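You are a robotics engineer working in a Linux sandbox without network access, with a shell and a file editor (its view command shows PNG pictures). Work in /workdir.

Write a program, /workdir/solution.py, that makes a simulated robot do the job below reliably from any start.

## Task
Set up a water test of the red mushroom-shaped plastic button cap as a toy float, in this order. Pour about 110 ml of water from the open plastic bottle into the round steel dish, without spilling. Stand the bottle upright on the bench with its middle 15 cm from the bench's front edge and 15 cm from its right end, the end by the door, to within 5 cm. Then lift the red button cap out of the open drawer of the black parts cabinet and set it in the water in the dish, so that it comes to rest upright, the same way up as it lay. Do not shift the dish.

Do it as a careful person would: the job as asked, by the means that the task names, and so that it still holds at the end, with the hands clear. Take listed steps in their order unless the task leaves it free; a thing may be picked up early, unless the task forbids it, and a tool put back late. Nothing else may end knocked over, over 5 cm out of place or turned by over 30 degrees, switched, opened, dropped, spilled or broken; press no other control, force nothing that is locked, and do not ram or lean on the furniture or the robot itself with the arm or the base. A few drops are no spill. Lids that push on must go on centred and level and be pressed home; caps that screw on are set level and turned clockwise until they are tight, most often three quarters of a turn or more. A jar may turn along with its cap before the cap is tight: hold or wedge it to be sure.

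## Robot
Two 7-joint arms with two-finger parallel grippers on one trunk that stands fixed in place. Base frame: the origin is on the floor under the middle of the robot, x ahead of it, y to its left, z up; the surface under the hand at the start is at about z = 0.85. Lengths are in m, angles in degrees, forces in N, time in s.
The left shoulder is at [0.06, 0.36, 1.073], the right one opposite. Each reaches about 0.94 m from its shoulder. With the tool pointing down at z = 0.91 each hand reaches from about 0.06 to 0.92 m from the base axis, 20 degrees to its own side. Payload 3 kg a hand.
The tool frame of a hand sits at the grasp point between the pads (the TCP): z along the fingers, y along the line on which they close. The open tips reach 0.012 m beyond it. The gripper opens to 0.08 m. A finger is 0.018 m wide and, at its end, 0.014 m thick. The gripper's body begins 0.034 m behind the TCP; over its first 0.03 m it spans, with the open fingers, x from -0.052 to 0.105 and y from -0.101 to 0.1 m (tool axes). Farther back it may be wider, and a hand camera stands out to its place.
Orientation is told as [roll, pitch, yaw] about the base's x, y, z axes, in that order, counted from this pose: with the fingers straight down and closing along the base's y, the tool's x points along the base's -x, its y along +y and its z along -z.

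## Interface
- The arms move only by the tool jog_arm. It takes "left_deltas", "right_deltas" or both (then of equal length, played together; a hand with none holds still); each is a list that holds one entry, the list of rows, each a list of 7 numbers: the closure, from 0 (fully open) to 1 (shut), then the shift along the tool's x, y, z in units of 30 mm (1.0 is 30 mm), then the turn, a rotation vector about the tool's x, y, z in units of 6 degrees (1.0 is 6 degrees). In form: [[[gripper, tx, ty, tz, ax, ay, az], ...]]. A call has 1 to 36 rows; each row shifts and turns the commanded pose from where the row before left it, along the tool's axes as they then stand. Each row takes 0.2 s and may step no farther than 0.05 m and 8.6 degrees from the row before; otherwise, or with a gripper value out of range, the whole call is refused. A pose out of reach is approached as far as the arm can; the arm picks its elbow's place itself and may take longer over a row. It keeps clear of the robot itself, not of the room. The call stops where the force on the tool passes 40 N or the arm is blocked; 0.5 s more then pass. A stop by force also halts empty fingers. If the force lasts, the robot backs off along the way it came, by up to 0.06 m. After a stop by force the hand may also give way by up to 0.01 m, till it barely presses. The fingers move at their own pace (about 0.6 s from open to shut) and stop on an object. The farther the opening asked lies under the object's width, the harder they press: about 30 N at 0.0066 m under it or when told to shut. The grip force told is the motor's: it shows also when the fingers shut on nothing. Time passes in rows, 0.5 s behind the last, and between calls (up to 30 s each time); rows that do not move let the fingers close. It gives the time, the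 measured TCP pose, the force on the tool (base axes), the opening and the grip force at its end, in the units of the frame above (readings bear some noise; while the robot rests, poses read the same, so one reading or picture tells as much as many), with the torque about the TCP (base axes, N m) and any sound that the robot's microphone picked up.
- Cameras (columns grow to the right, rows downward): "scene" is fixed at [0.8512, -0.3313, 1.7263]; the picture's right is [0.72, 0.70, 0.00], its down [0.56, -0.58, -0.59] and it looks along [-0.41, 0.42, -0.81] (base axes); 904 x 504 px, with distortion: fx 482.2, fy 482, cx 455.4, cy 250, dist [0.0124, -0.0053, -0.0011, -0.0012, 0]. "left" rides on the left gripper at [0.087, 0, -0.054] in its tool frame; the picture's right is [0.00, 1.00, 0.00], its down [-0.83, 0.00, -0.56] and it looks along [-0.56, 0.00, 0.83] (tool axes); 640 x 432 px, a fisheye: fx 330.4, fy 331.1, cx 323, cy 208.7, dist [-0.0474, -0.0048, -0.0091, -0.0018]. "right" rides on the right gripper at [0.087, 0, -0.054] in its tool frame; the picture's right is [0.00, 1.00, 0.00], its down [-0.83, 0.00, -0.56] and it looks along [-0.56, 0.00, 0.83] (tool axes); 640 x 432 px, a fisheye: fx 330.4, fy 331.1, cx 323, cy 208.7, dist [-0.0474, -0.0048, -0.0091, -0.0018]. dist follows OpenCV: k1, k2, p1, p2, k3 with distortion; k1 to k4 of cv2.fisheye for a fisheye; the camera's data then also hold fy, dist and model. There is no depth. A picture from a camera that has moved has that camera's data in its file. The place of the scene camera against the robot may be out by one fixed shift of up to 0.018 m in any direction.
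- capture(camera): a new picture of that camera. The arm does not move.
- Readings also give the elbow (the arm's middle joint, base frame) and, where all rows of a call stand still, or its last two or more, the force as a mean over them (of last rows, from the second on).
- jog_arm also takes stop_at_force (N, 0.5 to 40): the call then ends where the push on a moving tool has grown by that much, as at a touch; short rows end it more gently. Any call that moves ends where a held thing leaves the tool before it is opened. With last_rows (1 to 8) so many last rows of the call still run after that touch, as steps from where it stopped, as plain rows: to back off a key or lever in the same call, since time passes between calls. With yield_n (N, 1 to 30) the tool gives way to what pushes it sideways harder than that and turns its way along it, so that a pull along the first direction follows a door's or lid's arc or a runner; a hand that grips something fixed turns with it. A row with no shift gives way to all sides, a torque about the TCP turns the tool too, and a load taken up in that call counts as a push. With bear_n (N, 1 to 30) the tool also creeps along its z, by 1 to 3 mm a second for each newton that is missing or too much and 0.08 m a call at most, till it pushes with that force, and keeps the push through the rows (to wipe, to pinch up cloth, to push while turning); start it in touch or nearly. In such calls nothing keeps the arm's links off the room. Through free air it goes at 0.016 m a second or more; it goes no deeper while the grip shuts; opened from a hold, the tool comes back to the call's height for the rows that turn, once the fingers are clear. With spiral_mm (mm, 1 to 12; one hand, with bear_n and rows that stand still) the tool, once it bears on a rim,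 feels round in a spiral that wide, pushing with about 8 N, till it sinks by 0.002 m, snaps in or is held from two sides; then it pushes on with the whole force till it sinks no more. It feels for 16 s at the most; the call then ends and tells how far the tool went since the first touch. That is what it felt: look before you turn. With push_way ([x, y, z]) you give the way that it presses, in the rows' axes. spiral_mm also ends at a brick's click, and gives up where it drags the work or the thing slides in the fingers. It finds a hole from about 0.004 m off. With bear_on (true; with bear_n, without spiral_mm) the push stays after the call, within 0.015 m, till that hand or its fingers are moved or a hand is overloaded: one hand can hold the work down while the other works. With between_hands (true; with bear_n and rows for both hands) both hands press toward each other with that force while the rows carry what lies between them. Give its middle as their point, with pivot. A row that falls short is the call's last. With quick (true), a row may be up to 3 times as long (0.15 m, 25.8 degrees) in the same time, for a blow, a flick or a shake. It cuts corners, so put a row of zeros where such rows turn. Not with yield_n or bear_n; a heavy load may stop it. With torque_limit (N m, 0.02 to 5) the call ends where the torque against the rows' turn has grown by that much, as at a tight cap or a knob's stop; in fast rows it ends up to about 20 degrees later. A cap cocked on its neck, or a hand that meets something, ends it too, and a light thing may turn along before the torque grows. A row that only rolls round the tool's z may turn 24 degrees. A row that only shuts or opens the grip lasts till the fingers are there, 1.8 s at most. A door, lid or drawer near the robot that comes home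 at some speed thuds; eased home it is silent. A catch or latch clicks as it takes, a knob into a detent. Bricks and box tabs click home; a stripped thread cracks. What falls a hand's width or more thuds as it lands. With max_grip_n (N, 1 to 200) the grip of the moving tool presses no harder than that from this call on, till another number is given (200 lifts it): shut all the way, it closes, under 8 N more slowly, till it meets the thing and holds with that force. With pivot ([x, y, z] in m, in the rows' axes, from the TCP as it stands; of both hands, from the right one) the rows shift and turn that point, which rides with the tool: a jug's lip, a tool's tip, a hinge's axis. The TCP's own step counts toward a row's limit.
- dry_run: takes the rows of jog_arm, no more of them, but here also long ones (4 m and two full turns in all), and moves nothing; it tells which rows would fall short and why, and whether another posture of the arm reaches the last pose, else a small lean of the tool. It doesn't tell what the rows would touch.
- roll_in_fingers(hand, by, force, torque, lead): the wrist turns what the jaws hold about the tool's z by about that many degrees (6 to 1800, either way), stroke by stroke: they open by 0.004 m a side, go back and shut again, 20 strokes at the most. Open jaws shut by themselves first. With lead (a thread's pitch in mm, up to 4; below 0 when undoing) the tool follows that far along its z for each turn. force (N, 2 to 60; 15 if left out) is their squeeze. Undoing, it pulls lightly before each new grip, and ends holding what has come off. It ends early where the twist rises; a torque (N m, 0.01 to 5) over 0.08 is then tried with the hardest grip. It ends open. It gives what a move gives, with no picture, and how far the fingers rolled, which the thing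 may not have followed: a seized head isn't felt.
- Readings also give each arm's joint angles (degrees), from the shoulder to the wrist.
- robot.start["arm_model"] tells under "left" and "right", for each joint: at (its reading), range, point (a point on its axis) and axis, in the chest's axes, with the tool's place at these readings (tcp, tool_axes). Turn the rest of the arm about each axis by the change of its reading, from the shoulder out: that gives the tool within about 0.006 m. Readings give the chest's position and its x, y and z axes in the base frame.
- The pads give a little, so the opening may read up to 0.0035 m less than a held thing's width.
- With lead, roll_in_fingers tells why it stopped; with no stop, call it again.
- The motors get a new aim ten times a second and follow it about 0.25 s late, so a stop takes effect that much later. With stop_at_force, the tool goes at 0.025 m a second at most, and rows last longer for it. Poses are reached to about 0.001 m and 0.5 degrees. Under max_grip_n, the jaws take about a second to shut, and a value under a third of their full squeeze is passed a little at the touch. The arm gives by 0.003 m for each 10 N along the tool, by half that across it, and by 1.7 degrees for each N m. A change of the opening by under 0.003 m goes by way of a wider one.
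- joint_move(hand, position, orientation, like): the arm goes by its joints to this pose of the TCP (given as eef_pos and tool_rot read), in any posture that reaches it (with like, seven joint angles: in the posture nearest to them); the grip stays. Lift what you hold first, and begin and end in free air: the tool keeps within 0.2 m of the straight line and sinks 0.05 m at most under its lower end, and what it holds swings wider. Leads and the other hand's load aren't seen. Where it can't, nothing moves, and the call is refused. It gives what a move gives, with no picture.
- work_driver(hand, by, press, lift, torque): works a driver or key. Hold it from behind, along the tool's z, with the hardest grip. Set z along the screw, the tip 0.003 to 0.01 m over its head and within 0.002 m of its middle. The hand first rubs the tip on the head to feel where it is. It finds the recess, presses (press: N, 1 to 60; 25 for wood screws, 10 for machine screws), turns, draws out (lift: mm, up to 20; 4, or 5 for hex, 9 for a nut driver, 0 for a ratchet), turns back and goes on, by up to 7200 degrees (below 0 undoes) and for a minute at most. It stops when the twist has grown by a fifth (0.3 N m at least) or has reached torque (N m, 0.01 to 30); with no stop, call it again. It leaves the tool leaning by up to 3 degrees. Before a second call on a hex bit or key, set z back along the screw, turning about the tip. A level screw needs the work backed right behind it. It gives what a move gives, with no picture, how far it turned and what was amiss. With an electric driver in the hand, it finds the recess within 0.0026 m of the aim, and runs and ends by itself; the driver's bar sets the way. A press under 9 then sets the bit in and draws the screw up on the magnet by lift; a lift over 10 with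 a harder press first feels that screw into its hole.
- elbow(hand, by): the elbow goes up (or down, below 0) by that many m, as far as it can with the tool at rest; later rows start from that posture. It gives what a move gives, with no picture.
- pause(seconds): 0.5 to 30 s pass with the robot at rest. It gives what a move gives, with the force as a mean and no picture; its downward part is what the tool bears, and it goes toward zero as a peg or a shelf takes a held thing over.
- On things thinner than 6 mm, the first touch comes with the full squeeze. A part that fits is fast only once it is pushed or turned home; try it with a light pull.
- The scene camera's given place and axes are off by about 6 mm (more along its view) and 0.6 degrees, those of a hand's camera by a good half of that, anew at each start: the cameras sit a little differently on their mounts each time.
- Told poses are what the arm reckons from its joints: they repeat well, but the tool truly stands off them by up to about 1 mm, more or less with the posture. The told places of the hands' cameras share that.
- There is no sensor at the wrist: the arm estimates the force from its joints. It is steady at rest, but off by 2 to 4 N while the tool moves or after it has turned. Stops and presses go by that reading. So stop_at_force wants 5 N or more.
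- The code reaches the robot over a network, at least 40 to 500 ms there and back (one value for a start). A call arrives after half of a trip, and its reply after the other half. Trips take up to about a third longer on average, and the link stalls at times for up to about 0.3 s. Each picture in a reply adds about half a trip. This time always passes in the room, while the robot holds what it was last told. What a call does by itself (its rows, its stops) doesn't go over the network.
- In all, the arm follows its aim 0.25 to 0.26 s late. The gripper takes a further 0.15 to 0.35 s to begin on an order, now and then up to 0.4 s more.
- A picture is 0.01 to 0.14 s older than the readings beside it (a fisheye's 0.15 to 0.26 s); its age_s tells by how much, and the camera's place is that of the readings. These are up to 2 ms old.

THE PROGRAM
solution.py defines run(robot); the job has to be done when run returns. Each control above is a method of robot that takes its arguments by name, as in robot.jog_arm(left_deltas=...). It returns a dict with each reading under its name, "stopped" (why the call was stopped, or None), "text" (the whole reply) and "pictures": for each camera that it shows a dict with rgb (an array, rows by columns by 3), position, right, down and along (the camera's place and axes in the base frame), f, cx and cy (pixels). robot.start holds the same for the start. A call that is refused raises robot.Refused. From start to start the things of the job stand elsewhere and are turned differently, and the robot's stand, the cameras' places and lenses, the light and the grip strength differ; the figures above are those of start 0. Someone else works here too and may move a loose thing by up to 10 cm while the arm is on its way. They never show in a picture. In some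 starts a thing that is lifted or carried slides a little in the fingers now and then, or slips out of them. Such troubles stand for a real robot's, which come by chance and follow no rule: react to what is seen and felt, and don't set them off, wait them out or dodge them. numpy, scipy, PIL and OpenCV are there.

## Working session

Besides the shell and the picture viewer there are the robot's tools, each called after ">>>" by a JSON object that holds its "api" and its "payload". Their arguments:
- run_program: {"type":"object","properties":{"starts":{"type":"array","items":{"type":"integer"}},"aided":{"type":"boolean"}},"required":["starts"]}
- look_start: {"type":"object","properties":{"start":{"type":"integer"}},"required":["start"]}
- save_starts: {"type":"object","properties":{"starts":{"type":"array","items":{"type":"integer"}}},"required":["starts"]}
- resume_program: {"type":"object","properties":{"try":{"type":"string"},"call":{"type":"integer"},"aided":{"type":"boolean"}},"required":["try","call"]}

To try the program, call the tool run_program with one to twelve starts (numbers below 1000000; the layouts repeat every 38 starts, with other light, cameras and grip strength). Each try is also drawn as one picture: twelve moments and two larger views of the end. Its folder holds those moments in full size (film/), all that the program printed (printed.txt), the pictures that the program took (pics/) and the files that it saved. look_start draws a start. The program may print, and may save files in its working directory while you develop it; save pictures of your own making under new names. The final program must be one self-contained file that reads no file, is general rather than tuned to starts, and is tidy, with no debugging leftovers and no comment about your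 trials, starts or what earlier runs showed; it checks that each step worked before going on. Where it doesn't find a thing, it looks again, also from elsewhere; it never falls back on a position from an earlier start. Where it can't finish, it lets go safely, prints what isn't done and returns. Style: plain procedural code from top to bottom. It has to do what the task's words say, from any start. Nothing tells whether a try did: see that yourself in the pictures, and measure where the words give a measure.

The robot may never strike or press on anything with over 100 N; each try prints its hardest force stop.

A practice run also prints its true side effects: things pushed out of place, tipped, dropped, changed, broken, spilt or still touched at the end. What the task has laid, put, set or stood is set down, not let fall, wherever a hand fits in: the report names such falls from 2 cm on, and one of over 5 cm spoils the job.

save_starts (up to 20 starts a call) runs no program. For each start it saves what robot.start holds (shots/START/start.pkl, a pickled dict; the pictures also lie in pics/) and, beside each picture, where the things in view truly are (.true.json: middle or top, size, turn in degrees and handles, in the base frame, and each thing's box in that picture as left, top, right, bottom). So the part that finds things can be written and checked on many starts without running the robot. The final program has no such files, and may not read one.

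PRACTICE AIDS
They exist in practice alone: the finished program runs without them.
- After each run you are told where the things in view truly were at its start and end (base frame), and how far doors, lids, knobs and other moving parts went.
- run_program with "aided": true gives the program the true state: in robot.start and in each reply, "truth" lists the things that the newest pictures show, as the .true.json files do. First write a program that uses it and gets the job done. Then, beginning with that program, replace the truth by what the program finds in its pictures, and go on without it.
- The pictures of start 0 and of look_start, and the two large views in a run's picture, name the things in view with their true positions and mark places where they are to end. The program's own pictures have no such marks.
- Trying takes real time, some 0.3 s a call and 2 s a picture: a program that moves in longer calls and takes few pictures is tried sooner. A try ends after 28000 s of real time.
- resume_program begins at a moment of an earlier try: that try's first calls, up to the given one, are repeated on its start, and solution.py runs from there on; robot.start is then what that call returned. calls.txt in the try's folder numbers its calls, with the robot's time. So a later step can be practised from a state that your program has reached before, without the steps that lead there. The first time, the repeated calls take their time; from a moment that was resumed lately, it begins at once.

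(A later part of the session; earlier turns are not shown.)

>>> {"api": "run_program", "payload": {"starts": [38,45,46,48,50,51,53,55], "aided": true}}

```text
start 38: the program ran to its end; ended at 316 s after 105 calls; force stops 0; side effects: none; picture: runs/015_start38/film.png
truly, at the start (base frame, m): distilled water bottle middle [0.744, -0.124, 0.929], turned 151.0 degrees; parts dish middle [0.377, 0.228, 0.867], turned 145.0 degrees; bench front strip top [0.41, 0.65, 0.85], turned -90.0 degrees; mushroom button cap middle [0.877, 0.021, 0.907], turned -90.0 degrees; lid middle [0.6, -0.18, 0.858], turned -90.0 degrees; battery pack middle [0.641, 0.562, 0.896], turned -90.0 degrees; sweep button middle [0.587, 0.558, 0.883], slid to -0.0 (shut 0.0, open 0.003); relay middle [0.96, -0.02, 1.11], turned -90.0 degrees; servo tester switch middle [0.587, 0.594, 0.882], turned to -12.0 degrees (shut -12.0, open 12.0); project box middle [0.877, 0.021, 0.886], turned -90.0 degrees; servo horn middle [0.649, 0.628, 0.921], turned to -0.0 degrees (shut -92.0, open 92.0); servo tester middle [0.615, 0.6, 0.884], turned -90.0 degrees; bottom-row far-right drawer middle [0.903, 0.021, 0.889], slid to 0.115 (shut 0.0, open 0.118); wire drawer middle [1.018, 0.259, 1.2], slid to 0.0 (shut 0.0, open 0.118); fourth-lowest-row third-from-left drawer middle [1.019, 0.289, 1.067], slid to 0.0 (shut 0.0, open 0.118); servo angle dial middle [0.591, 0.638, 0.889], turned to -0.0 degrees (shut -90.0, open 90.0)
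truly, at the end (base frame, m): distilled water bottle middle [0.429, -0.176, 0.929], turned 155.0 degrees; parts dish middle [0.377, 0.228, 0.867], turned 145.0 degrees; bench front strip top [0.41, 0.65, 0.85], turned -90.0 degrees; mushroom button cap middle [0.379, 0.236, 0.869], turned -10.0 degrees; sweep button middle [0.587, 0.558, 0.883], slid to -0.0 (shut 0.0, open 0.003)
truly, parts that move: sweep button slides from 0 (shut) to 3 (open) mm: -0 at the start, -0 to -0 on the way, -0 at the end; servo tester switch turns from -12 (shut) to 12 (open) degrees: -12 at the start, -12 to -12 on the way, -12 at the end; servo horn turns from -92 (shut) to 92 (open) degrees: -0 at the start, -0 to -0 on the way, -0 at the end; bottom-row far-right drawer slides from 0 (shut) to 118 (open) mm: 115 at the start, 114.8 to 115 on the way, 114.9 at the end; wire drawer slides from 0 (shut) to 118 (open) mm: 0 at the start, 0 to 0 on the way, 0 at the end; fourth-lowest-row third-from-left drawer slides from 0 (shut) to 118 (open) mm: 0 at the start, 0 to 0 on the way, 0 at the end; servo angle dial turns from -90 (shut) to 90 (open) degrees: -0 at the start, -0 to -0 on the way, -0 at the end; servos drawer slides from 0 (shut) to 118 (open) mm: 0 at the start, 0 to 0 on the way, 0 at the end
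Poured 118 ml.
Done.

start 45: the program ran to its end; ended at 470 s after 194 calls; force stops 0; side effects: none; picture: runs/015_start45/film.png
truly, at the start (base frame, m): distilled water bottle middle [0.608, 0.094, 0.929], turned -117.0 degrees; parts dish middle [0.39, -0.05, 0.867], turned -36.0 degrees; bench front strip top [0.41, 0.6, 0.85], turned -90.0 degrees; mushroom button cap middle [0.877, -0.029, 0.907], turned -90.0 degrees; lid middle [0.6, -0.23, 0.858], turned -90.0 degrees; relay middle [0.96, -0.07, 1.11], turned -90.0 degrees
truly, at the end (base frame, m): distilled water bottle middle [0.43, -0.22, 0.929], turned -108.0 degrees; parts dish middle [0.39, -0.05, 0.867], turned -36.0 degrees; bench front strip top [0.41, 0.6, 0.85], turned -90.0 degrees; mushroom button cap middle [0.861, -0.03, 0.907], turned -90.0 degrees; relay middle [0.96, -0.07, 1.11], turned -90.0 degrees; thick tied wire coil middle [0.971, -0.002, 1.069], turned -60.0 degrees; thin tied wire coil middle [0.972, -0.002, 1.058], turned -90.0 degrees; battery box middle [0.974, -0.021, 1.013], turned -91.0 degrees; angle bracket middle [0.979, 0.058, 1.063], turned -108.0 degrees; long hex bolt middle [1.008, -0.053, 1.105], turned -5.0 degrees; fifth-lowest-row far-right drawer middle [1.014, -0.059, 1.112], slid to 0.004 (shut 0.0, open 0.118); small heat sink middle [0.998, 0.06, 1.105], turned -80.0 degrees; fifth-lowest-row seventh-from-left drawer middle [1.018, 0.001, 1.112], slid to 0.0 (shut 0.0, open 0.118); fourth-lowest-row far-right drawer middle [1.018, -0.059, 1.067], slid to 0.0 (shut 0.0, open 0.118); fourth-lowest-row seventh-from-left drawer middle [1.018, 0.001, 1.067], slid to 0.0 (shut 0.0, open 0.118); breadboard middle [1.0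, -0.029, 1.195], turned -96.0 degrees
truly, parts that move: sweep button slides from 0 (shut) to 3 (open) mm: -0 at the start, -0 to -0 on the way, -0 at the end; caps drawer slides from 0 (shut) to 118 (open) mm: 0 at the start, 0 to 0 on the way, 0 at the end; gears drawer slides from 0 (shut) to 118 (open) mm: 0 at the start, 0 to 0 on the way, 0 at the end; fifth-lowest-row fourth-from-left drawer slides from 0 (shut) to 118 (open) mm: 0 at the start, 0 to 0 on the way, 0 at the end; fifth-lowest-row third-from-left drawer slides from 0 (shut) to 118 (open) mm: 0 at the start, 0 to 0 on the way, 0 at the end; servos drawer slides from 0 (shut) to 118 (open) mm: 0 at the start, 0 to 0 on the way, 0 at the end; alcohol dispenser dish slides from 0 (shut) to 7 (open) mm: -0 at the start, -0 to -0 on the way, -0 at the end; servo angle dial turns from -90 (shut) to 90 (open) degrees: -0 at the start, -0 to -0 on the way, -0 at the end
Poured 110 ml.
Setback: the hand met something on its way to the cap.
Setback: the hand met something on its way to the cap.
Setback: the hand met something on its way to the cap.
Setback: the hand met something on its way to the cap.
Setback: the hand met something on its way to the cap.
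Setback: the hand met something on its way to the cap.
Setback: the hand met something on its way to the cap.
Setback: the hand met something on its way to the cap.
Not done: floating the cap.

start 46: the program ran to its end; ended at 493 s after 191 calls; force stops 0; side effects: none; picture: runs/015_start46/film.png
truly, at the start (base frame, m): distilled water bottle middle [0.654, -0.352, 0.929], turned -86.0 degrees; parts dish middle [0.395, 0.064, 0.867], turned -137.0 degrees; bench front strip top [0.41, 0.55, 0.85], turned -90.0 degrees; mushroom button cap middle [0.877, -0.079, 0.907], turned -90.0 degrees; lid middle [0.6, -0.28, 0.858], turned -90.0 degrees
truly, at the end (base frame, m): distilled water bottle middle [0.432, -0.273, 0.929], turned -156.0 degrees; parts dish middle [0.395, 0.064, 0.867], turned -137.0 degrees; bench front strip top [0.41, 0.55, 0.85], turned -90.0 degrees; mushroom button cap middle [0.861, -0.078, 0.907], turned -90.0 degrees; thick tied wire coil middle [0.971, -0.052, 1.069], turned -60.0 degrees; thin tied wire coil middle [0.972, -0.052, 1.058], turned -90.0 degrees; sensor board middle [0.984, -0.052, 1.104], turned -82.0 degrees; battery box middle [0.974, -0.071, 1.013], turned -91.0 degrees; angle bracket middle [0.979, 0.008, 1.063], turned -108.0 degrees; long hex bolt middle [1.008, -0.103, 1.105], turned -5.0 degrees; fifth-lowest-row far-right drawer middle [1.015, -0.109, 1.112], slid to 0.004 (shut 0.0, open 0.118); small heat sink middle [0.998, 0.01, 1.105], turned -80.0 degrees; fifth-lowest-row seventh-from-left drawer middle [1.019, -0.049, 1.112], slid to 0.0 (shut 0.0, open 0.118); fourth-lowest-row seventh-from-left drawer middle [1.019, -0.049, 1.067], slid to 0.0 (shut 0.0,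 open 0.118); fourth-lowest-row far-right drawer middle [1.019, -0.109, 1.067], slid to 0.0 (shut 0.0, open 0.118); nuts drawer middle [1.019, -0.049, 1.157], slid to 0.0 (shut 0.0, open 0.118)
truly, parts that move: sweep button slides from 0 (shut) to 3 (open) mm: -0 at the start, -0 to -0 on the way, -0 at the end; servo tester switch turns from -12 (shut) to 12 (open) degrees: -12 at the start, -12 to -12 on the way, -12 at the end; servo horn turns from -92 (shut) to 92 (open) degrees: -0 at the start, -0 to -0 on the way, -0 at the end; servo angle dial turns from -90 (shut) to 90 (open) degrees: -0 at the start, -0 to -0 on the way, -0 at the end; fifth-lowest-row fourth-from-left drawer slides from 0 (shut) to 118 (open) mm: 0 at the start, 0 to 0 on the way, 0 at the end; alcohol dispenser dish slides from 0 (shut) to 7 (open) mm: -0 at the start, -0 to -0 on the way, -0 at the end; motors drawer slides from 0 (shut) to 118 (open) mm: 0 at the start, 0 to 0 on the way, 0 at the end; fifth-lowest-row far-right drawer slides from 0 (shut) to 118 (open) mm: 4 at the start, 4 to 4 on the way, 4 at the end
Poured 112 ml.
Setback: the hand met something on its way to the cap.
Setback: the hand met something on its way to the cap.
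Setback: the hand met something on its way to the cap.
Setback: the hand met something on its way to the cap.
Setback: the hand met something on its way to the cap.
Setback: the hand met something on its way to the cap.
Setback: the hand met something on its way to the cap.
Setback: the hand met something on its way to the cap.
Not done: floating the cap.

start 48: the program ran to its end; ended at 233 s after 88 calls; force stops 0; side effects: none; picture: runs/015_start48/film.png
truly, at the start (base frame, m): distilled water bottle middle [0.574, -0.052, 0.929], turned 24.0 degrees; parts dish middle [0.418, -0.094, 0.867], turned 96.0 degrees; bench front strip top [0.41, 0.55, 0.85], turned -90.0 degrees; mushroom button cap middle [0.877, -0.079, 0.907], turned -90.0 degrees; lid middle [0.6, -0.28, 0.858], turned -90.0 degrees; battery pack middle [0.641, 0.462, 0.896], turned -90.0 degrees; sweep button middle [0.587, 0.458, 0.883], slid to -0.0 (shut 0.0, open 0.003); wire drawer middle [1.018, 0.16, 1.2], slid to 0.0 (shut 0.0, open 0.118); fourth-lowest-row fourth-from-left drawer middle [1.019, 0.13, 1.067], slid to 0.0 (shut 0.0, open 0.118); fourth-lowest-row third-from-left drawer middle [1.019, 0.189, 1.067], slid to 0.0 (shut 0.0, open 0.118); batteries drawer middle [1.018, 0.04, 1.2], slid to 0.0 (shut 0.0, open 0.118); fourth-lowest-row fifth-from-left drawer middle [1.019, 0.07, 1.067], slid to 0.0 (shut 0.0, open 0.118); fourth-lowest-row second-from-left drawer middle [1.019, 0.249, 1.067], slid to 0.0 (shut 0.0, open 0.118); boards drawer middle [1.018, 0.279, 1.2], slid to 0.0 (shut 0.0, open 0.118); third-lowest-row centre-left drawer middle [1.018, 0.16, 1.011], slid to 0.0 (shut 0.0, open 0.118); servo tester switch middle [0.587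, 0.494, 0.882], turned to -12.0 degrees (shut -12.0, open 12.0)
truly, at the end (base frame, m): distilled water bottle middle [0.429, -0.278, 0.929], turned -16.0 degrees; parts dish middle [0.419, -0.093, 0.867], turned 97.0 degrees; bench front strip top [0.41, 0.55, 0.85], turned -90.0 degrees; mushroom button cap middle [0.428, -0.095, 0.867], turned -109.0 degrees; lid middle [0.6, -0.28, 0.858], turned -90.0 degrees; alcohol dispenser dish middle [0.6, 0.85, 0.95], slid to -0.0 (shut 0.0, open 0.007); flux brush middle [0.588, 0.775, 0.866], turned -32.0 degrees; jumper wire middle [0.556, 0.578, 0.852], turned 50.0 degrees
truly, parts that move: sweep button slides from 0 (shut) to 3 (open) mm: -0 at the start, -0 to -0 on the way, -0 at the end; wire drawer slides from 0 (shut) to 118 (open) mm: 0 at the start, 0 to 0 on the way, 0 at the end; fourth-lowest-row fourth-from-left drawer slides from 0 (shut) to 118 (open) mm: 0 at the start, 0 to 0 on the way, 0 at the end; fourth-lowest-row third-from-left drawer slides from 0 (shut) to 118 (open) mm: 0 at the start, 0 to 0 on the way, 0 at the end; batteries drawer slides from 0 (shut) to 118 (open) mm: 0 at the start, 0 to 0 on the way, 0 at the end; fourth-lowest-row fifth-from-left drawer slides from 0 (shut) to 118 (open) mm: 0 at the start, 0 to 0 on the way, 0 at the end; fourth-lowest-row second-from-left drawer slides from 0 (shut) to 118 (open) mm: 0 at the start, 0 to 0 on the way, 0 at the end; boards drawer slides from 0 (shut) to 118 (open) mm: 0 at the start, 0 to 0 on the way, 0 at the end
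Poured 110 ml.
Done.

start 50: the program ran to its end; ended at 420 s after 197 calls; force stops 0; side effects: none; picture: runs/015_start50/film.png
truly, at the start (base frame, m): distilled water bottle middle [0.483, -0.086, 0.929], turned 156.0 degrees; parts dish middle [0.34, 0.078, 0.867], turned 37.0 degrees; bench front strip top [0.41, 0.6, 0.85], turned -90.0 degrees; mushroom button cap middle [0.877, -0.029, 0.907], turned -90.0 degrees; battery pack middle [0.641, 0.512, 0.896], turned -90.0 degrees; sweep button middle [0.587, 0.508, 0.883], slid to -0.0 (shut 0.0, open 0.003); lid middle [0.6, -0.23, 0.858], turned -90.0 degrees; servo tester switch middle [0.587, 0.544, 0.882], turned to -12.0 degrees (shut -12.0, open 12.0); servo horn middle [0.649, 0.578, 0.921], turned to -0.0 degrees (shut -92.0, open 92.0); servo tester middle [0.615, 0.55, 0.884], turned -90.0 degrees; servo angle dial middle [0.591, 0.588, 0.889], turned to -0.0 degrees (shut -90.0, open 90.0); fifth-lowest-row third-from-left drawer middle [1.019, 0.239, 1.112], slid to 0.0 (shut 0.0, open 0.118); fifth-lowest-row second-from-left drawer middle [1.019, 0.299, 1.112], slid to 0.0 (shut 0.0, open 0.118); fourth-lowest-row third-from-left drawer middle [1.019, 0.239, 1.067], slid to 0.0 (shut 0.0, open 0.118); fourth-lowest-row second-from-left drawer middle [1.019, 0.299, 1.067], slid to 0.0 (shut 0.0, open 0.118); fifth-lowest-row far-left drawer middle [1.019, 0.359, 1.112], slid to 0.0 (shut 0.0, open 0.118)
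truly, at the end (base frame, m): distilled water bottle middle [0.434, -0.223, 0.929], turned 95.0 degrees; parts dish middle [0.34, 0.078, 0.867], turned 37.0 degrees; bench front strip top [0.41, 0.6, 0.85], turned -90.0 degrees; mushroom button cap middle [0.862, -0.031, 0.907], turned -90.0 degrees; thick tied wire coil middle [0.971, -0.002, 1.069], turned -60.0 degrees; thin tied wire coil middle [0.972, -0.002, 1.058], turned -90.0 degrees; battery box middle [0.974, -0.021, 1.013], turned -91.0 degrees; angle bracket middle [0.979, 0.059, 1.063], turned -108.0 degrees; long hex bolt middle [1.008, -0.053, 1.105], turned -5.0 degrees; fifth-lowest-row far-right drawer middle [1.014, -0.059, 1.112], slid to 0.004 (shut 0.0, open 0.118); small heat sink middle [0.998, 0.061, 1.105], turned -80.0 degrees; fifth-lowest-row seventh-from-left drawer middle [1.018, 0.001, 1.112], slid to 0.0 (shut 0.0, open 0.118); fourth-lowest-row far-right drawer middle [1.018, -0.059, 1.067], slid to 0.0 (shut 0.0, open 0.118); fourth-lowest-row seventh-from-left drawer middle [1.018, 0.001, 1.067], slid to 0.0 (shut 0.0, open 0.118); motors drawer middle [1.018, -0.059, 1.157], slid to 0.0 (shut 0.0, open 0.118); nuts drawer middle [1.018, 0.001, 1.157], slid to 0.0 (shut 0.0, open 0.118)
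truly, parts that move: sweep button slides from 0 (shut) to 3 (open) mm: -0 at the start, -0 to -0 on the way, -0 at the end; servo tester switch turns from -12 (shut) to 12 (open) degrees: -12 at the start, -12 to -12 on the way, -12 at the end; servo horn turns from -92 (shut) to 92 (open) degrees: -0 at the start, -0 to -0 on the way, -0 at the end; servo angle dial turns from -90 (shut) to 90 (open) degrees: -0 at the start, -0 to -0 on the way, -0 at the end; fifth-lowest-row third-from-left drawer slides from 0 (shut) to 118 (open) mm: 0 at the start, 0 to 0 on the way, 0 at the end; fifth-lowest-row second-from-left drawer slides from 0 (shut) to 118 (open) mm: 0 at the start, 0 to 0 on the way, 0 at the end; fourth-lowest-row third-from-left drawer slides from 0 (shut) to 118 (open) mm: 0 at the start, 0 to 0 on the way, 0 at the end; fourth-lowest-row second-from-left drawer slides from 0 (shut) to 118 (open) mm: 0 at the start, 0 to 0 on the way, 0 at the end
Poured 128 ml.
Setback: the hand met something on its way to the cap.
Setback: the hand met something on its way to the cap.
Setback: the hand met something on its way to the cap.
Setback: the hand met something on its way to the cap.
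Setback: the hand met something on its way to the cap.
Setback: the hand met something on its way to the cap.
Setback: the hand met something on its way to the cap.
Setback: the hand met something on its way to the cap.
Not done: floating the cap.

start 51: the program ran to its end; ended at 236 s after 87 calls; force stops 0; side effects: none; picture: runs/015_start51/film.png
truly, at the start (base frame, m): distilled water bottle middle [0.335, -0.102, 0.929], turned -150.0 degrees; parts dish middle [0.457, 0.232, 0.867], turned -132.0 degrees; bench front strip top [0.41, 0.6, 0.85], turned -90.0 degrees; mushroom button cap middle [0.877, -0.029, 0.907], turned -90.0 degrees; lid middle [0.6, -0.23, 0.858], turned -90.0 degrees; battery pack middle [0.641, 0.512, 0.896], turned -90.0 degrees; sweep button middle [0.587, 0.508, 0.883], slid to -0.0 (shut 0.0, open 0.003); servo tester switch middle [0.587, 0.544, 0.882], turned to -12.0 degrees (shut -12.0, open 12.0); servo horn middle [0.649, 0.578, 0.921], turned to -0.0 degrees (shut -92.0, open 92.0); servo tester middle [0.615, 0.55, 0.884], turned -90.0 degrees; servo angle dial middle [0.591, 0.588, 0.889], turned to -0.0 degrees (shut -90.0, open 90.0); fifth-lowest-row second-from-left drawer middle [1.019, 0.299, 1.112], slid to 0.0 (shut 0.0, open 0.118); fifth-lowest-row third-from-left drawer middle [1.019, 0.239, 1.112], slid to 0.0 (shut 0.0, open 0.118); terminals drawer middle [1.019, 0.299, 1.157], slid to 0.0 (shut 0.0, open 0.118); gears drawer middle [1.019, 0.239, 1.157], slid to 0.0 (shut 0.0, open 0.118); fourth-lowest-row second-from-left drawer middle [1.019, 0.299, 1.067], slid to 0.0 (shut 0.0, open 0.118)
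truly, at the end (base frame, m): distilled water bottle middle [0.425, -0.223, 0.929], turned 109.0 degrees; parts dish middle [0.457, 0.232, 0.867], turned -132.0 degrees; bench front strip top [0.41, 0.6, 0.85], turned -90.0 degrees; mushroom button cap middle [0.466, 0.232, 0.868], turned -90.0 degrees; sweep button middle [0.587, 0.508, 0.883], slid to -0.0 (shut 0.0, open 0.003); battery pack middle [0.641, 0.512, 0.896], turned -90.0 degrees; servo tester switch middle [0.587, 0.544, 0.882], turned to -12.0 degrees (shut -12.0, open 12.0); servo tester middle [0.615, 0.55, 0.884], turned -90.0 degrees; servo horn middle [0.649, 0.578, 0.921], turned to -0.0 degrees (shut -92.0, open 92.0); servo angle dial middle [0.591, 0.588, 0.889], turned to -0.0 degrees (shut -90.0, open 90.0); jumper wire middle [0.557, 0.628, 0.852], turned 50.0 degrees; alcohol dispenser dish middle [0.6, 0.9, 0.95], slid to -0.0 (shut 0.0, open 0.007); jumper wire middle [0.579, 0.751, 0.852], turned -55.0 degrees
truly, parts that move: sweep button slides from 0 (shut) to 3 (open) mm: -0 at the start, -0 to -0 on the way, -0 at the end; servo tester switch turns from -12 (shut) to 12 (open) degrees: -12 at the start, -12 to -12 on the way, -12 at the end; servo horn turns from -92 (shut) to 92 (open) degrees: -0 at the start, -0 to -0 on the way, -0 at the end; servo angle dial turns from -90 (shut) to 90 (open) degrees: -0 at the start, -0 to -0 on the way, -0 at the end; fifth-lowest-row second-from-left drawer slides from 0 (shut) to 118 (open) mm: 0 at the start, 0 to 0 on the way, 0 at the end; fifth-lowest-row third-from-left drawer slides from 0 (shut) to 118 (open) mm: 0 at the start, 0 to 0 on the way, 0 at the end; terminals drawer slides from 0 (shut) to 118 (open) mm: 0 at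 the start, 0 to 0 on the way, 0 at the end; gears drawer slides from 0 (shut) to 118 (open) mm: 0 at the start, 0 to 0 on the way, 0 at the end
Poured 112 ml.
Done.

start 53: the program ran to its end; ended at 440 s after 203 calls; force stops 0; side effects: none; picture: runs/015_start53/film.png
truly, at the start (base frame, m): distilled water bottle middle [0.34, -0.154, 0.929], turned -105.0 degrees; parts dish middle [0.453, 0.161, 0.867], turned -179.0 degrees; bench front strip top [0.36, 0.55, 0.85], turned -90.0 degrees; mushroom button cap middle [0.827, -0.079, 0.907], turned -90.0 degrees; lid middle [0.55, -0.28, 0.858], turned -90.0 degrees; battery pack middle [0.591, 0.462, 0.896], turned -90.0 degrees; sweep button middle [0.537, 0.458, 0.883], slid to -0.0 (shut 0.0, open 0.003); servo tester switch middle [0.537, 0.494, 0.882], turned to -12.0 degrees (shut -12.0, open 12.0); servo horn middle [0.599, 0.528, 0.921], turned to -0.0 degrees (shut -92.0, open 92.0); servo tester middle [0.565, 0.5, 0.884], turned -90.0 degrees; fourth-lowest-row third-from-left drawer middle [0.969, 0.189, 1.067], slid to 0.0 (shut 0.0, open 0.118); fourth-lowest-row fourth-from-left drawer middle [0.969, 0.13, 1.067], slid to 0.0 (shut 0.0, open 0.118)
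truly, at the end (base frame, m): distilled water bottle middle [0.374, -0.269, 0.929], turned 175.0 degrees; parts dish middle [0.453, 0.161, 0.867], turned -179.0 degrees; bench front strip top [0.36, 0.55, 0.85], turned -90.0 degrees; mushroom button cap middle [0.814, -0.083, 0.907], turned -90.0 degrees; relay middle [0.91, -0.12, 1.11], turned -90.0 degrees; thick tied wire coil middle [0.921, -0.052, 1.069], turned -60.0 degrees; thin tied wire coil middle [0.922, -0.052, 1.058], turned -90.0 degrees; sensor board middle [0.934, -0.052, 1.104], turned -82.0 degrees; battery box middle [0.924, -0.071, 1.013], turned -91.0 degrees; angle bracket middle [0.929, 0.009, 1.063], turned -108.0 degrees; long hex bolt middle [0.958, -0.103, 1.105], turned -5.0 degrees; fifth-lowest-row far-right drawer middle [0.965, -0.109, 1.112], slid to 0.004 (shut 0.0, open 0.118); small heat sink middle [0.948, 0.011, 1.105], turned -80.0 degrees; fifth-lowest-row seventh-from-left drawer middle [0.969, -0.049, 1.112], slid to 0.0 (shut 0.0, open 0.118); fourth-lowest-row far-right drawer middle [0.969, -0.109, 1.067], slid to 0.0 (shut 0.0, open 0.118); fourth-lowest-row seventh-from-left drawer middle [0.969, -0.049, 1.067], slid to 0.0 (shut 0.0, open 0.118)
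truly, parts that move: sweep button slides from 0 (shut) to 3 (open) mm: -0 at the start, -0 to -0 on the way, -0 at the end; servo tester switch turns from -12 (shut) to 12 (open) degrees: -12 at the start, -12 to -12 on the way, -12 at the end; servo horn turns from -92 (shut) to 92 (open) degrees: -0 at the start, -0 to -0 on the way, -0 at the end; fourth-lowest-row third-from-left drawer slides from 0 (shut) to 118 (open) mm: 0 at the start, 0 to 0 on the way, 0 at the end; fourth-lowest-row fourth-from-left drawer slides from 0 (shut) to 118 (open) mm: 0 at the start, 0 to 0 on the way, 0 at the end; relays drawer slides from 0 (shut) to 118 (open) mm: 0 at the start, 0 to 0 on the way, 0 at the end; fifth-lowest-row far-left drawer slides from 0 (shut) to 118 (open) mm: 0 at the start, 0 to 0 on the way, 0 at the end; batteries drawer slides from 0 (shut) to 118 (open) mm: 0 at the start, 0 to 0 on the way, 0 at the end
Poured 109 ml.
Setback: the hand met something on its way to the cap.
Setback: the hand met something on its way to the cap.
Setback: the hand met something on its way to the cap.
Setback: the hand met something on its way to the cap.
Setback: the hand met something on its way to the cap.
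Setback: the hand met something on its way to the cap.
Setback: the hand met something on its way to the cap.
Setback: the hand met something on its way to the cap.
Not done: floating the cap.

start 55: the program ran to its end; ended at 284 s after 123 calls; force stops 0; side effects: none; picture: runs/015_start55/film.png
truly, at the start (base frame, m): distilled water bottle middle [0.436, -0.312, 0.929], turned 50.0 degrees; parts dish middle [0.355, 0.266, 0.867], turned 26.0 degrees; bench front strip top [0.41, 0.6, 0.85], turned -90.0 degrees; mushroom button cap middle [0.877, -0.029, 0.907], turned -90.0 degrees; lid middle [0.6, -0.23, 0.858], turned -90.0 degrees; sweep button middle [0.587, 0.508, 0.883], slid to -0.0 (shut 0.0, open 0.003); battery pack middle [0.641, 0.512, 0.896], turned -90.0 degrees; servo tester switch middle [0.587, 0.544, 0.882], turned to -12.0 degrees (shut -12.0, open 12.0); servo horn middle [0.649, 0.578, 0.921], turned to -0.0 degrees (shut -92.0, open 92.0); servo tester middle [0.615, 0.55, 0.884], turned -90.0 degrees; servo angle dial middle [0.591, 0.588, 0.889], turned to -0.0 degrees (shut -90.0, open 90.0); motors drawer middle [1.019, -0.059, 1.157], slid to 0.0 (shut 0.0, open 0.118); fifth-lowest-row far-right drawer middle [1.015, -0.059, 1.112], slid to 0.004 (shut 0.0, open 0.118)
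truly, at the end (base frame, m): distilled water bottle middle [0.427, -0.223, 0.929], turned -35.0 degrees; parts dish middle [0.355, 0.266, 0.867], turned 26.0 degrees; bench front strip top [0.41, 0.6, 0.85], turned -90.0 degrees; mushroom button cap middle [0.371, 0.277, 0.868], turned -46.0 degrees; sweep button middle [0.587, 0.508, 0.883], slid to -0.0 (shut 0.0, open 0.003); servo tester switch middle [0.587, 0.544, 0.882], turned to -12.0 degrees (shut -12.0, open 12.0); battery pack middle [0.641, 0.512, 0.896], turned -90.0 degrees; jumper wire middle [0.557, 0.628, 0.852], turned 50.0 degrees; alcohol dispenser dish middle [0.6, 0.9, 0.95], slid to -0.0 (shut 0.0, open 0.007); servo angle dial middle [0.591, 0.588, 0.889], turned to -0.0 degrees (shut -90.0, open 90.0); servo tester middle [0.615, 0.55, 0.884], turned -90.0 degrees; jumper wire middle [0.579, 0.751, 0.852], turned -55.0 degrees
truly, parts that move: sweep button slides from 0 (shut) to 3 (open) mm: -0 at the start, -0 to -0 on the way, -0 at the end; servo tester switch turns from -12 (shut) to 12 (open) degrees: -12 at the start, -12 to -12 on the way, -12 at the end; servo horn turns from -92 (shut) to 92 (open) degrees: -0 at the start, -0 to -0 on the way, -0 at the end; servo angle dial turns from -90 (shut) to 90 (open) degrees: -0 at the start, -0 to -0 on the way, -0 at the end; motors drawer slides from 0 (shut) to 118 (open) mm: 0 at the start, 0 to 0 on the way, 0 at the end; fifth-lowest-row far-right drawer slides from 0 (shut) to 118 (open) mm: 4 at the start, 4 to 4 on the way, 4 at the end; wire drawer slides from 0 (shut) to 118 (open) mm: 0 at the start, 0 to 0 on the way, 0 at the end; caps drawer slides from 0 (shut) to 118 (open) mm: 0 at the start, 0 to 0 on the way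, 0 at the end
Poured 116 ml.
Setback: the hand met something on its way to the cap.
Setback: the hand met something on its way to the cap.
Done.
```

```bash
cd /workdir && for s in 45 46 50 53 55; do echo == $s; ./lg runs/015_start$s | grep -m1 -B7 -A2 'SETBACK' | grep -vE 'spot|look cap' | cut -c1-150; done; for s in 38 48 51; do echo == $s;  ./lg runs/015_start$s | grep -m1 -B7 '[lr] take_from_drawer' | grep -vE 'spot|look cap'| cut -c1-150 | tail -5; done;  ./wl runs/015_*; cut -c1-200 tmp/fake1.txt
```

```text
== 45
 jog r 216.0 9 [0.852 -0.029 0.968 -0.072 50.2 ] err [-0.2 0.5 -0.6 -0.1 0.2] q [26 50 -4 70 -29 26 -133] F [1.1,-2.0,-0.9] o 0.0468 0.1 
PIC22 r look<take_from_drawer {b: [1,0,0],d: [1,-1,0],c: [0,-1,-3]}
 jog r 218.4 4 [0.873 -0.031 0.943 -0.072 50.2 ] err [1.2 -0.8 0.4 -0.1 0.2] q [25 57 -3 62 -28 27 -135] F [0.8,-0.3,-1.1] o 0.0468 0.0 
 jog r 220.7 5 [0.878 -0.03 0.914 -0.065 49.5 ] err [0.1 0. 4.3 -0.1 -0.5] q [25 61 -4 59 -29 25 -133] F [-0.4,-0.5,5.0] o 0.0464 0.0 
 jog r 222.2 2 [0.878 -0.03 0.914 -0.036 49.9 ] err [0.5 0. 4.3 -0. -0.1] q [25 62 -4 58 -28 26 -134] F [0.0,-0.8,10.5] o 0.0468 0.1 
SETBACK the hand met something on its way to the cap
 jog r 224.0 5 [0.878 -0.03 0.914 -0. 49.8 ] err [0. 0.1 0. 0. -0.1] q [25 62 -4 58 -29 26 -134] F [-0.6,-1.5,11.1] o 0.0464 0.0 
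 jog r 228.9 20 [0.844 -0.029 1.092 -0.047 50.298] err [1. 0.7 -8.5 -0. 0.4] q [26 41 -2 68 -25 37 -140] F [0.0,-0.7,-2.3] o 0.0468 0.1 
== 46
 jog r 226.0 9 [0.852 -0.079 0.968 0.136 49.9 ] err [-0.7 0.4 -0.7 0.1 -0.1] q [29 47 -12 79 -18 19 -141] F [0.8,-0.1,-2.6] o 0.0472 0.0 
PIC21 r look<take_from_drawer {b: [1,0,0],d: [1,1,-1],c: [2,0,-4]}
 jog r 228.8 4 [0.872 -0.079 0.942 0.2 49.9 ] err [-0.3 0.2 0.8 0.2 -0.1] q [27 53 -11 72 -18 20 -142] F [0.8,-0.4,-2.4] o 0.0472 0.0 
 jog r 231.5 5 [0.879 -0.079 0.913 -0.4 49.9 ] err [0.4 -0. 4.1 -0.4 -0.1] q [26 57 -11 68 -18 19 -141] F [-1.3,0.3,1.5] o 0.0472 0.3 @ 5 (right hand)
 jog r 232.8 2 [0.878 -0.079 0.913 0.1 49.6 ] err [-0.3 0.3 4.1 0.1 -0.4] q [26 57 -11 68 -18 18 -141] F [1.6,-0.1,5.5] o 0.0472 0.1 
SETBACK the hand met something on its way to the cap
 jog r 234.9 5 [0.878 -0.079 0.913 0.1 49.6 ] err [0. 0. 0. 0. 0.] q [26 57 -11 68 -18 18 -141] F [1.8,0.2,5.1] o 0.0472 0.1 
 jog r 240.0 20 [0.844 -0.079 1.095 0.1 49.9 ] err [1. -0.2 -4.7 0. 0.3] q [26 36 -7 77 -19 31 -145] F [1.5,-0.9,0.9] o 0.0472 0.0 
== 50
 jog r 201.5 9 [0.852 -0.029 0.968 -0.064 50.4 ] err [-0.8 0.1 -0.4 -0.1 0.4] q [26 50 -5 70 -28 26 -133] F [-6.5,-1.1,-2.5] o 0.0466 0.1 
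PIC23 r look<take_from_drawer {b: [2,-1,0],d: [2,1,-1],c: [2,0,-5]}
 jog r 203.3 4 [0.873 -0.029 0.94 0.264 49.9 ] err [0.1 -0.8 -0.5 0.3 -0.1] q [25 58 -4 62 -28 26 -135] F [-7.3,-2.1,-2.2] o 0.0466 0.0 
 jog r 205.7 5 [0.88 -0.028 0.913 0.2 49.9 ] err [0.7 0.9 5.6 0.2 -0.1] q [25 62 -4 57 -28 26 -135] F [1.8,0.7,1.3] o 0.0466 0.1 @ 5 (right hand): FOR
 jog r 206.7 2 [0.878 -0.028 0.913 -0.2 49.8 ] err [-0.3 0.3 5.3 -0.2 -0.2] q [25 62 -4 58 -28 26 -134] F [1.2,-0.9,6.9] o 0.0464 0.1 
SETBACK the hand met something on its way to the cap
 jog r 208.4 5 [0.878 -0.028 0.913 -0.2 49.8 ] err [-0.1 0. 0. 0. 0. ] q [25 62 -4 58 -28 26 -134] F [1.1,-1.0,6.6] o 0.0464 0.0 
 jog r 213.0 20 [0.843 -0.028 1.094 -0.193 50. ] err [-0.3 0.1 -6. 0. 0.2] q [25 41 0 68 -27 37 -138] F [-0.2,0.6,-3.0] o 0.0466 0.0 
== 53
 jog r 226.2 9 [0.802 -0.078 0.968 -0.028 50.3 ] err [-0.5 0. -0.4 -0. 0.3] q [25 38 -6 92 -37 17 -126] F [3.8,1.5,-1.3] o 0.0468 0.0 
PIC24 r look<take_from_drawer {b: [0,-1,0],d: [1,1,-1],c: [2,1,-6]}
 jog r 228.0 4 [0.822 -0.078 0.94 0.464 50. ] err [-0.3 -0.2 -0.2 0.5 -0. ] q [24 44 -6 86 -37 15 -127] F [4.1,1.3,-1.1] o 0.0468 0.0 
 jog r 230.0 5 [0.829 -0.078 0.913 -0. 49.6 ] err [0.7 0.2 5. -0. -0.4] q [24 48 -7 84 -38 14 -125] F [-0.3,-0.5,5.3] o 0.0464 0.0 
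 jog r 231.2 2 [0.829 -0.078 0.913 -0.235 49.7 ] err [0.8 0.2 5. -0.2 -0.3] q [24 48 -7 83 -38 14 -124] F [-0.5,-0.5,11.2] o 0.0468 0.1 
SETBACK the hand met something on its way to the cap
 jog r 232.8 5 [0.829 -0.078 0.913 -0.235 49.7 ] err [0. 0.1 0. 0. 0. ] q [24 48 -7 83 -38 14 -124] F [-0.6,-0.9,11.2] o 0.0468 0.4 
 jog r 237.4 20 [0.794 -0.078 1.092 -0.228 50.2 ] err [0.7 -0.3 -8.5 0. 0.5] q [21 27 1 90 -32 28 -134] F [0.1,1.2,-1.4] o 0.0468 0.0 
== 55
 jog r 190.7 9 [0.853 -0.029 0.968 -0.1 50.4 ] err [-0.8 0.2 -0.3 -0.1 0.4] q [26 50 -5 70 -28 26 -134] F [-2.8,7.2,-4.4] o 0.0468 0.1 
PIC22 r look<take_from_drawer {b: [0,-1,0],d: [0,-1,-1],c: [2,-1,-5]}
 jog r 192.5 4 [0.872 -0.03 0.94 -0.071 49.9 ] err [-0.1 -0.5 -0.4 -0.1 -0.1] q [25 57 -4 62 -27 26 -135] F [-0.5,6.7,-3.2] o 0.0468 0.1 
 jog r 194.6 5 [0.879 -0.029 0.912 -0.035 49.6 ] err [0.7 0.2 4.3 -0. -0.4] q [25 62 -5 58 -27 25 -134] F [-1.6,-0.1,5.2] o 0.0464 0.0 
 jog r 195.5 2 [0.879 -0.029 0.912 0.065 49.8 ] err [0.5 0.2 4.3 0.1 -0.2] q [25 62 -4 57 -27 26 -134] F [1.6,-0.7,9.5] o 0.0464 0.1 
SETBACK the hand met something on its way to the cap
 jog r 197.1 5 [0.879 -0.029 0.912 0.065 49.8 ] err [0. 0. 0. 0. 0.] q [25 62 -4 57 -27 26 -134] F [1.3,-0.7,9.3] o 0.0464 0.0 
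 jog r 201.7 20 [0.845 -0.028 1.092 -0.02 50.199] err [1.1 0.8 -7.6 -0.1 0.4] q [25 41 0 68 -26 37 -139] F [-0.1,0.7,-1.4] o 0.0468 0.0 
== 38
PIC27 l look<take_from_drawer {b: [1,-2,0],d: [1,0,0],c: [0,0,0]}
 jog l 277.0 4 [0.871 0.021 0.946 0.059 49.699] err [-0.1 0.3 0.4 0.1 -0.3] q [23 58 0 60 -34 29 -132] F [4.3,-5.4,-1.2] o 0.047 0.1 
 jog l 279.4 5 [0.877 0.02 0.913 0.036 49.9 ] err [-0.1 -0.3 0.4 0. -0.1] q [23 63 0 56 -34 28 -132] F [0.1,-0.3,2.2] o 0.0472 0.1 
 jog l 282.0 8 [0.877 0.02 0.913 -0. 50.1 ] err [-0.1 -0.3 0. -0. 0.2] q [23 63 1 56 -34 28 -132] F [-0.8,-1.6,2.2] o 0.0368 19.4 
PIC28 l take_from_drawer<take_cap {b: [1,-2,0],d: [1,0,0],c: [0,1,-1]}
== 48
PIC21 r look<take_from_drawer {b: [2,2,0],d: [1,1,-1],c: [1,0,-3]}
 jog r 199.2 4 [0.872 -0.08 0.943 -0.336 50.1 ] err [0.2 -0.8 0.2 -0.3 0.1] q [23 52 -5 71 -26 21 -137] F [2.8,-1.7,0.3] o 0.0464 0.1 
 jog r 201.4 5 [0.878 -0.078 0.913 0.2 49.8 ] err [-0.1 0.4 2.9 0.2 -0.2] q [22 57 -5 68 -27 20 -137] F [0.0,0.0,4.3] o 0.0464 0.0 
 jog r 204.5 8 [0.878 -0.078 0.913 0.265 49.5 ] err [-0.2 0.3 0.1 0.1 -0.3] q [22 57 -6 68 -27 19 -136] F [1.1,1.3,3.6] o 0.0368 21.7 
PIC22 r take_from_drawer<take_cap {b: [1,2,0],d: [1,1,-1],c: [1,-1,-3]}
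== 51
PIC21 r look<take_from_drawer {b: [-1,-1,0],d: [-1,0,0],c: [-1,-1,-4]}
 jog r 201.6 4 [0.87 -0.031 0.942 -0.043 50.099] err [0.3 -0.2 0.2 -0. 0.1] q [25 57 -4 63 -27 26 -135] F [1.0,1.5,4.3] o 0.0472 0.1 
 jog r 203.9 5 [0.875 -0.03 0.913 -0.065 49.8 ] err [-0.5 0.6 3.9 -0.1 -0.2] q [26 61 -5 60 -28 25 -134] F [1.8,-1.0,1.1] o 0.0472 0.6 @ 5 (right hand
 jog r 206.2 8 [0.874 -0.03 0.913 -0.065 49.8 ] err [-0.8 -0.6 0. -0. 0. ] q [26 61 -5 60 -28 25 -134] F [1.8,-1.1,-0.5] o 0.0367 21.7 
PIC22 r take_from_drawer<take_cap {b: [-1,-1,0],d: [-1,-1,0],c: [-1,0,-4,1]}
015_start38: r[1.3 -0.3 46.3|0.0] W 199.5 0.74 0.31 r[0.9 -2.1 45.2|-1.4] T87.0(86.7) r[0.9 -1.9 45.9|-0.6] W 114.5 0.54 0.25 r[0.9 -1.9 45.6|0.2] T90.4(90.4) r[3. -2.1 45.5|5.0] r[3.1 -2.2 45.6|0.2] W 80.0 0.36 0.23 r[3.2 -2.4 45.6|-0.0] W 80.0 0.34 0.21 r[2.8 -2.1 45.5|-0.4] W 81.5 0.34 0.23 r[4.2 -1.4 45.2|0.1] 
015_start45: r[0.8 -0.3 61.1|0.5] W 199.5 0.44 0.24 r[1.2 -0.5 61.5|0.4] W 199.5 0.43 0.24 r[1.7 -0.1 62. |0.7] T87.0(87.0) r[2.2 -0.5 60.8|0.6] W 129.5 0.87 0.4 r[1.7 -0.4 62.1|0.6] T91.0(91.1) r[1.8 -0.4 60.9|0.4] W 89.0 0.87 0.44 r[1.7 -0.4 61.1|0.5] SETBACK the hand met something on its way to the cap SETBACK the hand met something on its way to the cap SETBACK the hand met something on its way to the cap SETBACK the hand met something on its way to the cap SETBACK the hand met something on its way to the cap SETBACK the hand met something on its way to the cap SETBACK the hand met something on its way to the cap SETBACK the hand met something on its way to the cap 
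015_start46: r[1.1 0.4 61.6|-0.4] W 198.0 0.75 0.25 r[3.5 -0.1 60.2|0.2] T87.2(87.3) r[2.3 0. 61.3|0.3] W 119.0 0.85 0.41 r[3.1 -0.6 60.4|0.2] T90.4(90.4) r[2.4 0.1 61.4|0.3] W 86.0 0.81 0.41 r[2.6 -0.3 61.1|0.2] SETBACK the hand met something on its way to the cap SETBACK the hand met something on its way to the cap SETBACK the hand met something on its way to the cap SETBACK the hand met something on its way to the cap SETBACK the hand met something on its way to the cap SETBACK the hand met something on its way to the cap SETBACK the hand met something on its way to the cap SETBACK the hand met something on its way to the cap 
015_start48: r[1.8 1.5 60.9|0.9] W 201.0 0.84 0.23 r[2.5 1.1 60.4|0.5] T86.9(86.9) r[2.3 1.1 60.3|1.1] W 137.0 0.87 0.4 r[2.3 1. 60.2|0.6] T91.3(91.4) r[2. 1.4 60.5|1.1] W 90.5 0.86 0.4 r[1.1 0.2 61. |0.2] 
015_start50: r[3.7 0.2 53.7|0.6] W 202.5 0.55 0.27 r[4.2 -0.5 47.7|0.3] T86.7(86.6) r[1.8 -0.3 50.2|3.3] r[1.5 -0.5 49.6|0.3] W 168.5 0.64 0.33 r[5. -0.6 47.4|2.0] T90.1(90.2) r[2.1 -0.4 49.9|-1.6] r[1.7 -0.3 49.4|-0.2] W 74.0 0.53 0.41 r[3.7 -0.8 45. |1.7] SETBACK the hand met something on its way to the cap SETBACK the hand met something on its way to the cap SETBACK the hand met something on its way to the cap SETBACK the hand met something on its way to the cap SETBACK the hand met something on its way to the cap SETBACK the hand met something on its way to the cap SETBACK the hand met something on its way to the cap SETBACK the hand met something on its way to the cap 
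015_start51: r[1.4 -1.1 60.4|0.5] W 199.5 0.63 0.24 r[0.7 0.6 60.9|0.8] T87.0(86.6) r[1.2 0.7 60.6|0.9] W 131.0 0.7 0.31 r[0.5 0.9 61.1|0.9] T91.1(91.1) r[0.8 0.8 60.5|1.0] W 87.5 0.7 0.38 r[0.7 0.3 60. |1.0] 
015_start53: r[2.3 1.1 59.1|0.3] W 201.0 0.7 0.23 r[2. 0.1 58.3|0.4] T86.9(86.9) r[1.1 0.4 59.5|0.6] W 129.5 0.79 0.4 r[1.6 0.1 58. |0.7] T90.7(90.7) r[2.2 -0.2 58.1|7.5] r[2. -0.1 58.2|-0.4] W 128.0 0.67 0.33 r[2.8 -0.4 57.1|1.0] T90.7(90.9) r[2. -0.3 58. |-0.2] W 92.0 0.5 0.33 r[2.1 -0.4 59. |0.0] SETBACK the hand met something on its way to the cap SETBACK the hand met something on its way to the cap SETBACK the hand met something on its way to the cap SETBACK the hand met something on its way to the cap SETBACK the hand met something on its way to the cap SETBACK the hand met something on its way to the cap SETBACK the hand met something on its way to the cap SETBACK the hand met something on its way to the cap 
015_start55: r[1.2 2.3 61.5|0.4] W 198.0 0.61 0.25 r[1. 0.9 60.2|1.1] T87.2(87.2) r[1.1 1.2 58.8|1.9] r[0.8 1.1 58.5|0.2] W 126.5 0.47 0.27 r[2.6 0.9 57.5|1.4] T90.6(90.7) r[2.2 1. 58.7|-1.2] W 81.5 0.72 0.41 r[3. 0.7 53.3|-0.3] SETBACK the hand met something on its way to the cap SETBACK the hand met something on its way to the cap 
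(0, 'fall', 0) 216 (0.016, 'release') (8.0, 4, 'lower_cap') (0.38, 'lower_cap') [] 0
(6, 'fall', 0) 194 (-0.016, 'take_from_bench') (17.0, 4, 'find') (0.81, 'lower_cap') [] 0
(7, 'fall', 0) 196 (-0.008, 'take_from_bench') (16.0, 4, 'put_bottle') (0.81, 'lower_cap') [] 0
(9, 'fall', 0) 201 (-0.019, 'take_from_bench') (15.0, 4, 'put_bottle') (0.57, 'take_from_bench') [] 0
(11, 'fall', 0) 222 (-0.019, 'take_from_bench') (14.0, 4, 'lower_cap') (0.78, 'lower_cap') [] 0
(14, 'fall', 0) 216 (-0.019, 'take_from_bench') (14.0, 4, 'lower_cap') (0.81, 'lower_cap') [] 0
(15, 'fall', 0) 191 (-0.019, 'take_from_bench') (21.0, 7, 'find') (0.81, 'lower_cap') [] 0
(17, 'fall', 0) 237 (-0.019, 'take_from_bench') (5.0, 4, 'lower_cap') (0.23, 'lower_cap') [] 0
(19, 'fall', 0) 238 (0.008, 'take_from_bench') (4.0, 4, 'lower_cap') (0.14, 'lower_cap') [] 0
(23, 'fall', 0) 215 (0.016, 'release') (7.0, 4, 'lower_cap') (0.35, 'lower_cap') [] 0
(27, 'fall', 0) 225 (-0.019, 'take_from_bench') (14.0, 4, 'lower_cap') (0.55, 'take_from_bench') [] 0
(34, 'fall', 0) 224 (0.016, 'release') (18.0, 4, 'find') (0.88, 'take_bottle') ['Not done: floating the cap.', 'Setback: the left arm has no safe way to go.'] 9
(35, 'fall', 0) 238 (-0.019, 'take_from_bench') (4.0, 4, 'lower_cap') (0.13, 'lower_cap') [] 0
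(36, 'fall', 0) 193 (-0.019, 'take_from_bench') (21.0, 7, 'find') (0.81, 'lower_cap') [] 0
(30, 'bottle', 0) 188 (0.013, 'take_from_drawer') (19.0, 2, 'take_from_drawer') (0.22, 'take_from_drawer') [] 0
(37, 'bottle', 0) 280 (-0.111, 'back_off') (0.0, 4, 'go_home') (0.74, 'lower_cap') ['Setback: the right arm was stopped (the arm fell short).'] 6
(3, 'dish', 0) 215 (0.01, 'lower_cap') (17.0, 4, 'find') (0.29, 'put_bottle') [] 0
(4, 'dish', 0) 80 (0.016, 'release') (29.0, 6, 'find') (0.74, 'find') ['Not done: pouring the water, standing the bottle at its place, floating the cap.', 'Setback: the right arm has no safe way to go
(16, 'dish', 0) 70 (0.016, 'release') (19.0, 7, 'find') (0.88, 'take_bottle') ['Not done: pouring the water, standing the bottle at its place, floating the cap.', 'Setback: the right arm has no safe w
(21, 'dish', 0) 93 (0.016, 'release') (20.0, 7, 'find') (0.88, 'take_bottle') ['Not done: pouring the water, standing the bottle at its place, floating the cap.', 'Setback: the right arm has no safe w
(30, 'dish', 0) 191 (0.013, 'take_from_drawer') (19.0, 7, 'find') (0.22, 'take_from_drawer') [] 0
114 runs, mean time 207.51754385964912Traceback (most recent call last):
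  File "/workdir/./lg", line 12, in <module>
    sys.stdout.write(l)
    ~~~~~~~~~~~~~~~~^^^
BrokenPipeError: [Errno 32] Broken pipe
Traceback (most recent call last):
  File "/workdir/./lg", line 12, in <module>
    sys.stdout.write(l)
    ~~~~~~~~~~~~~~~~^^^
BrokenPipeError: [Errno 32] Broken pipe
```

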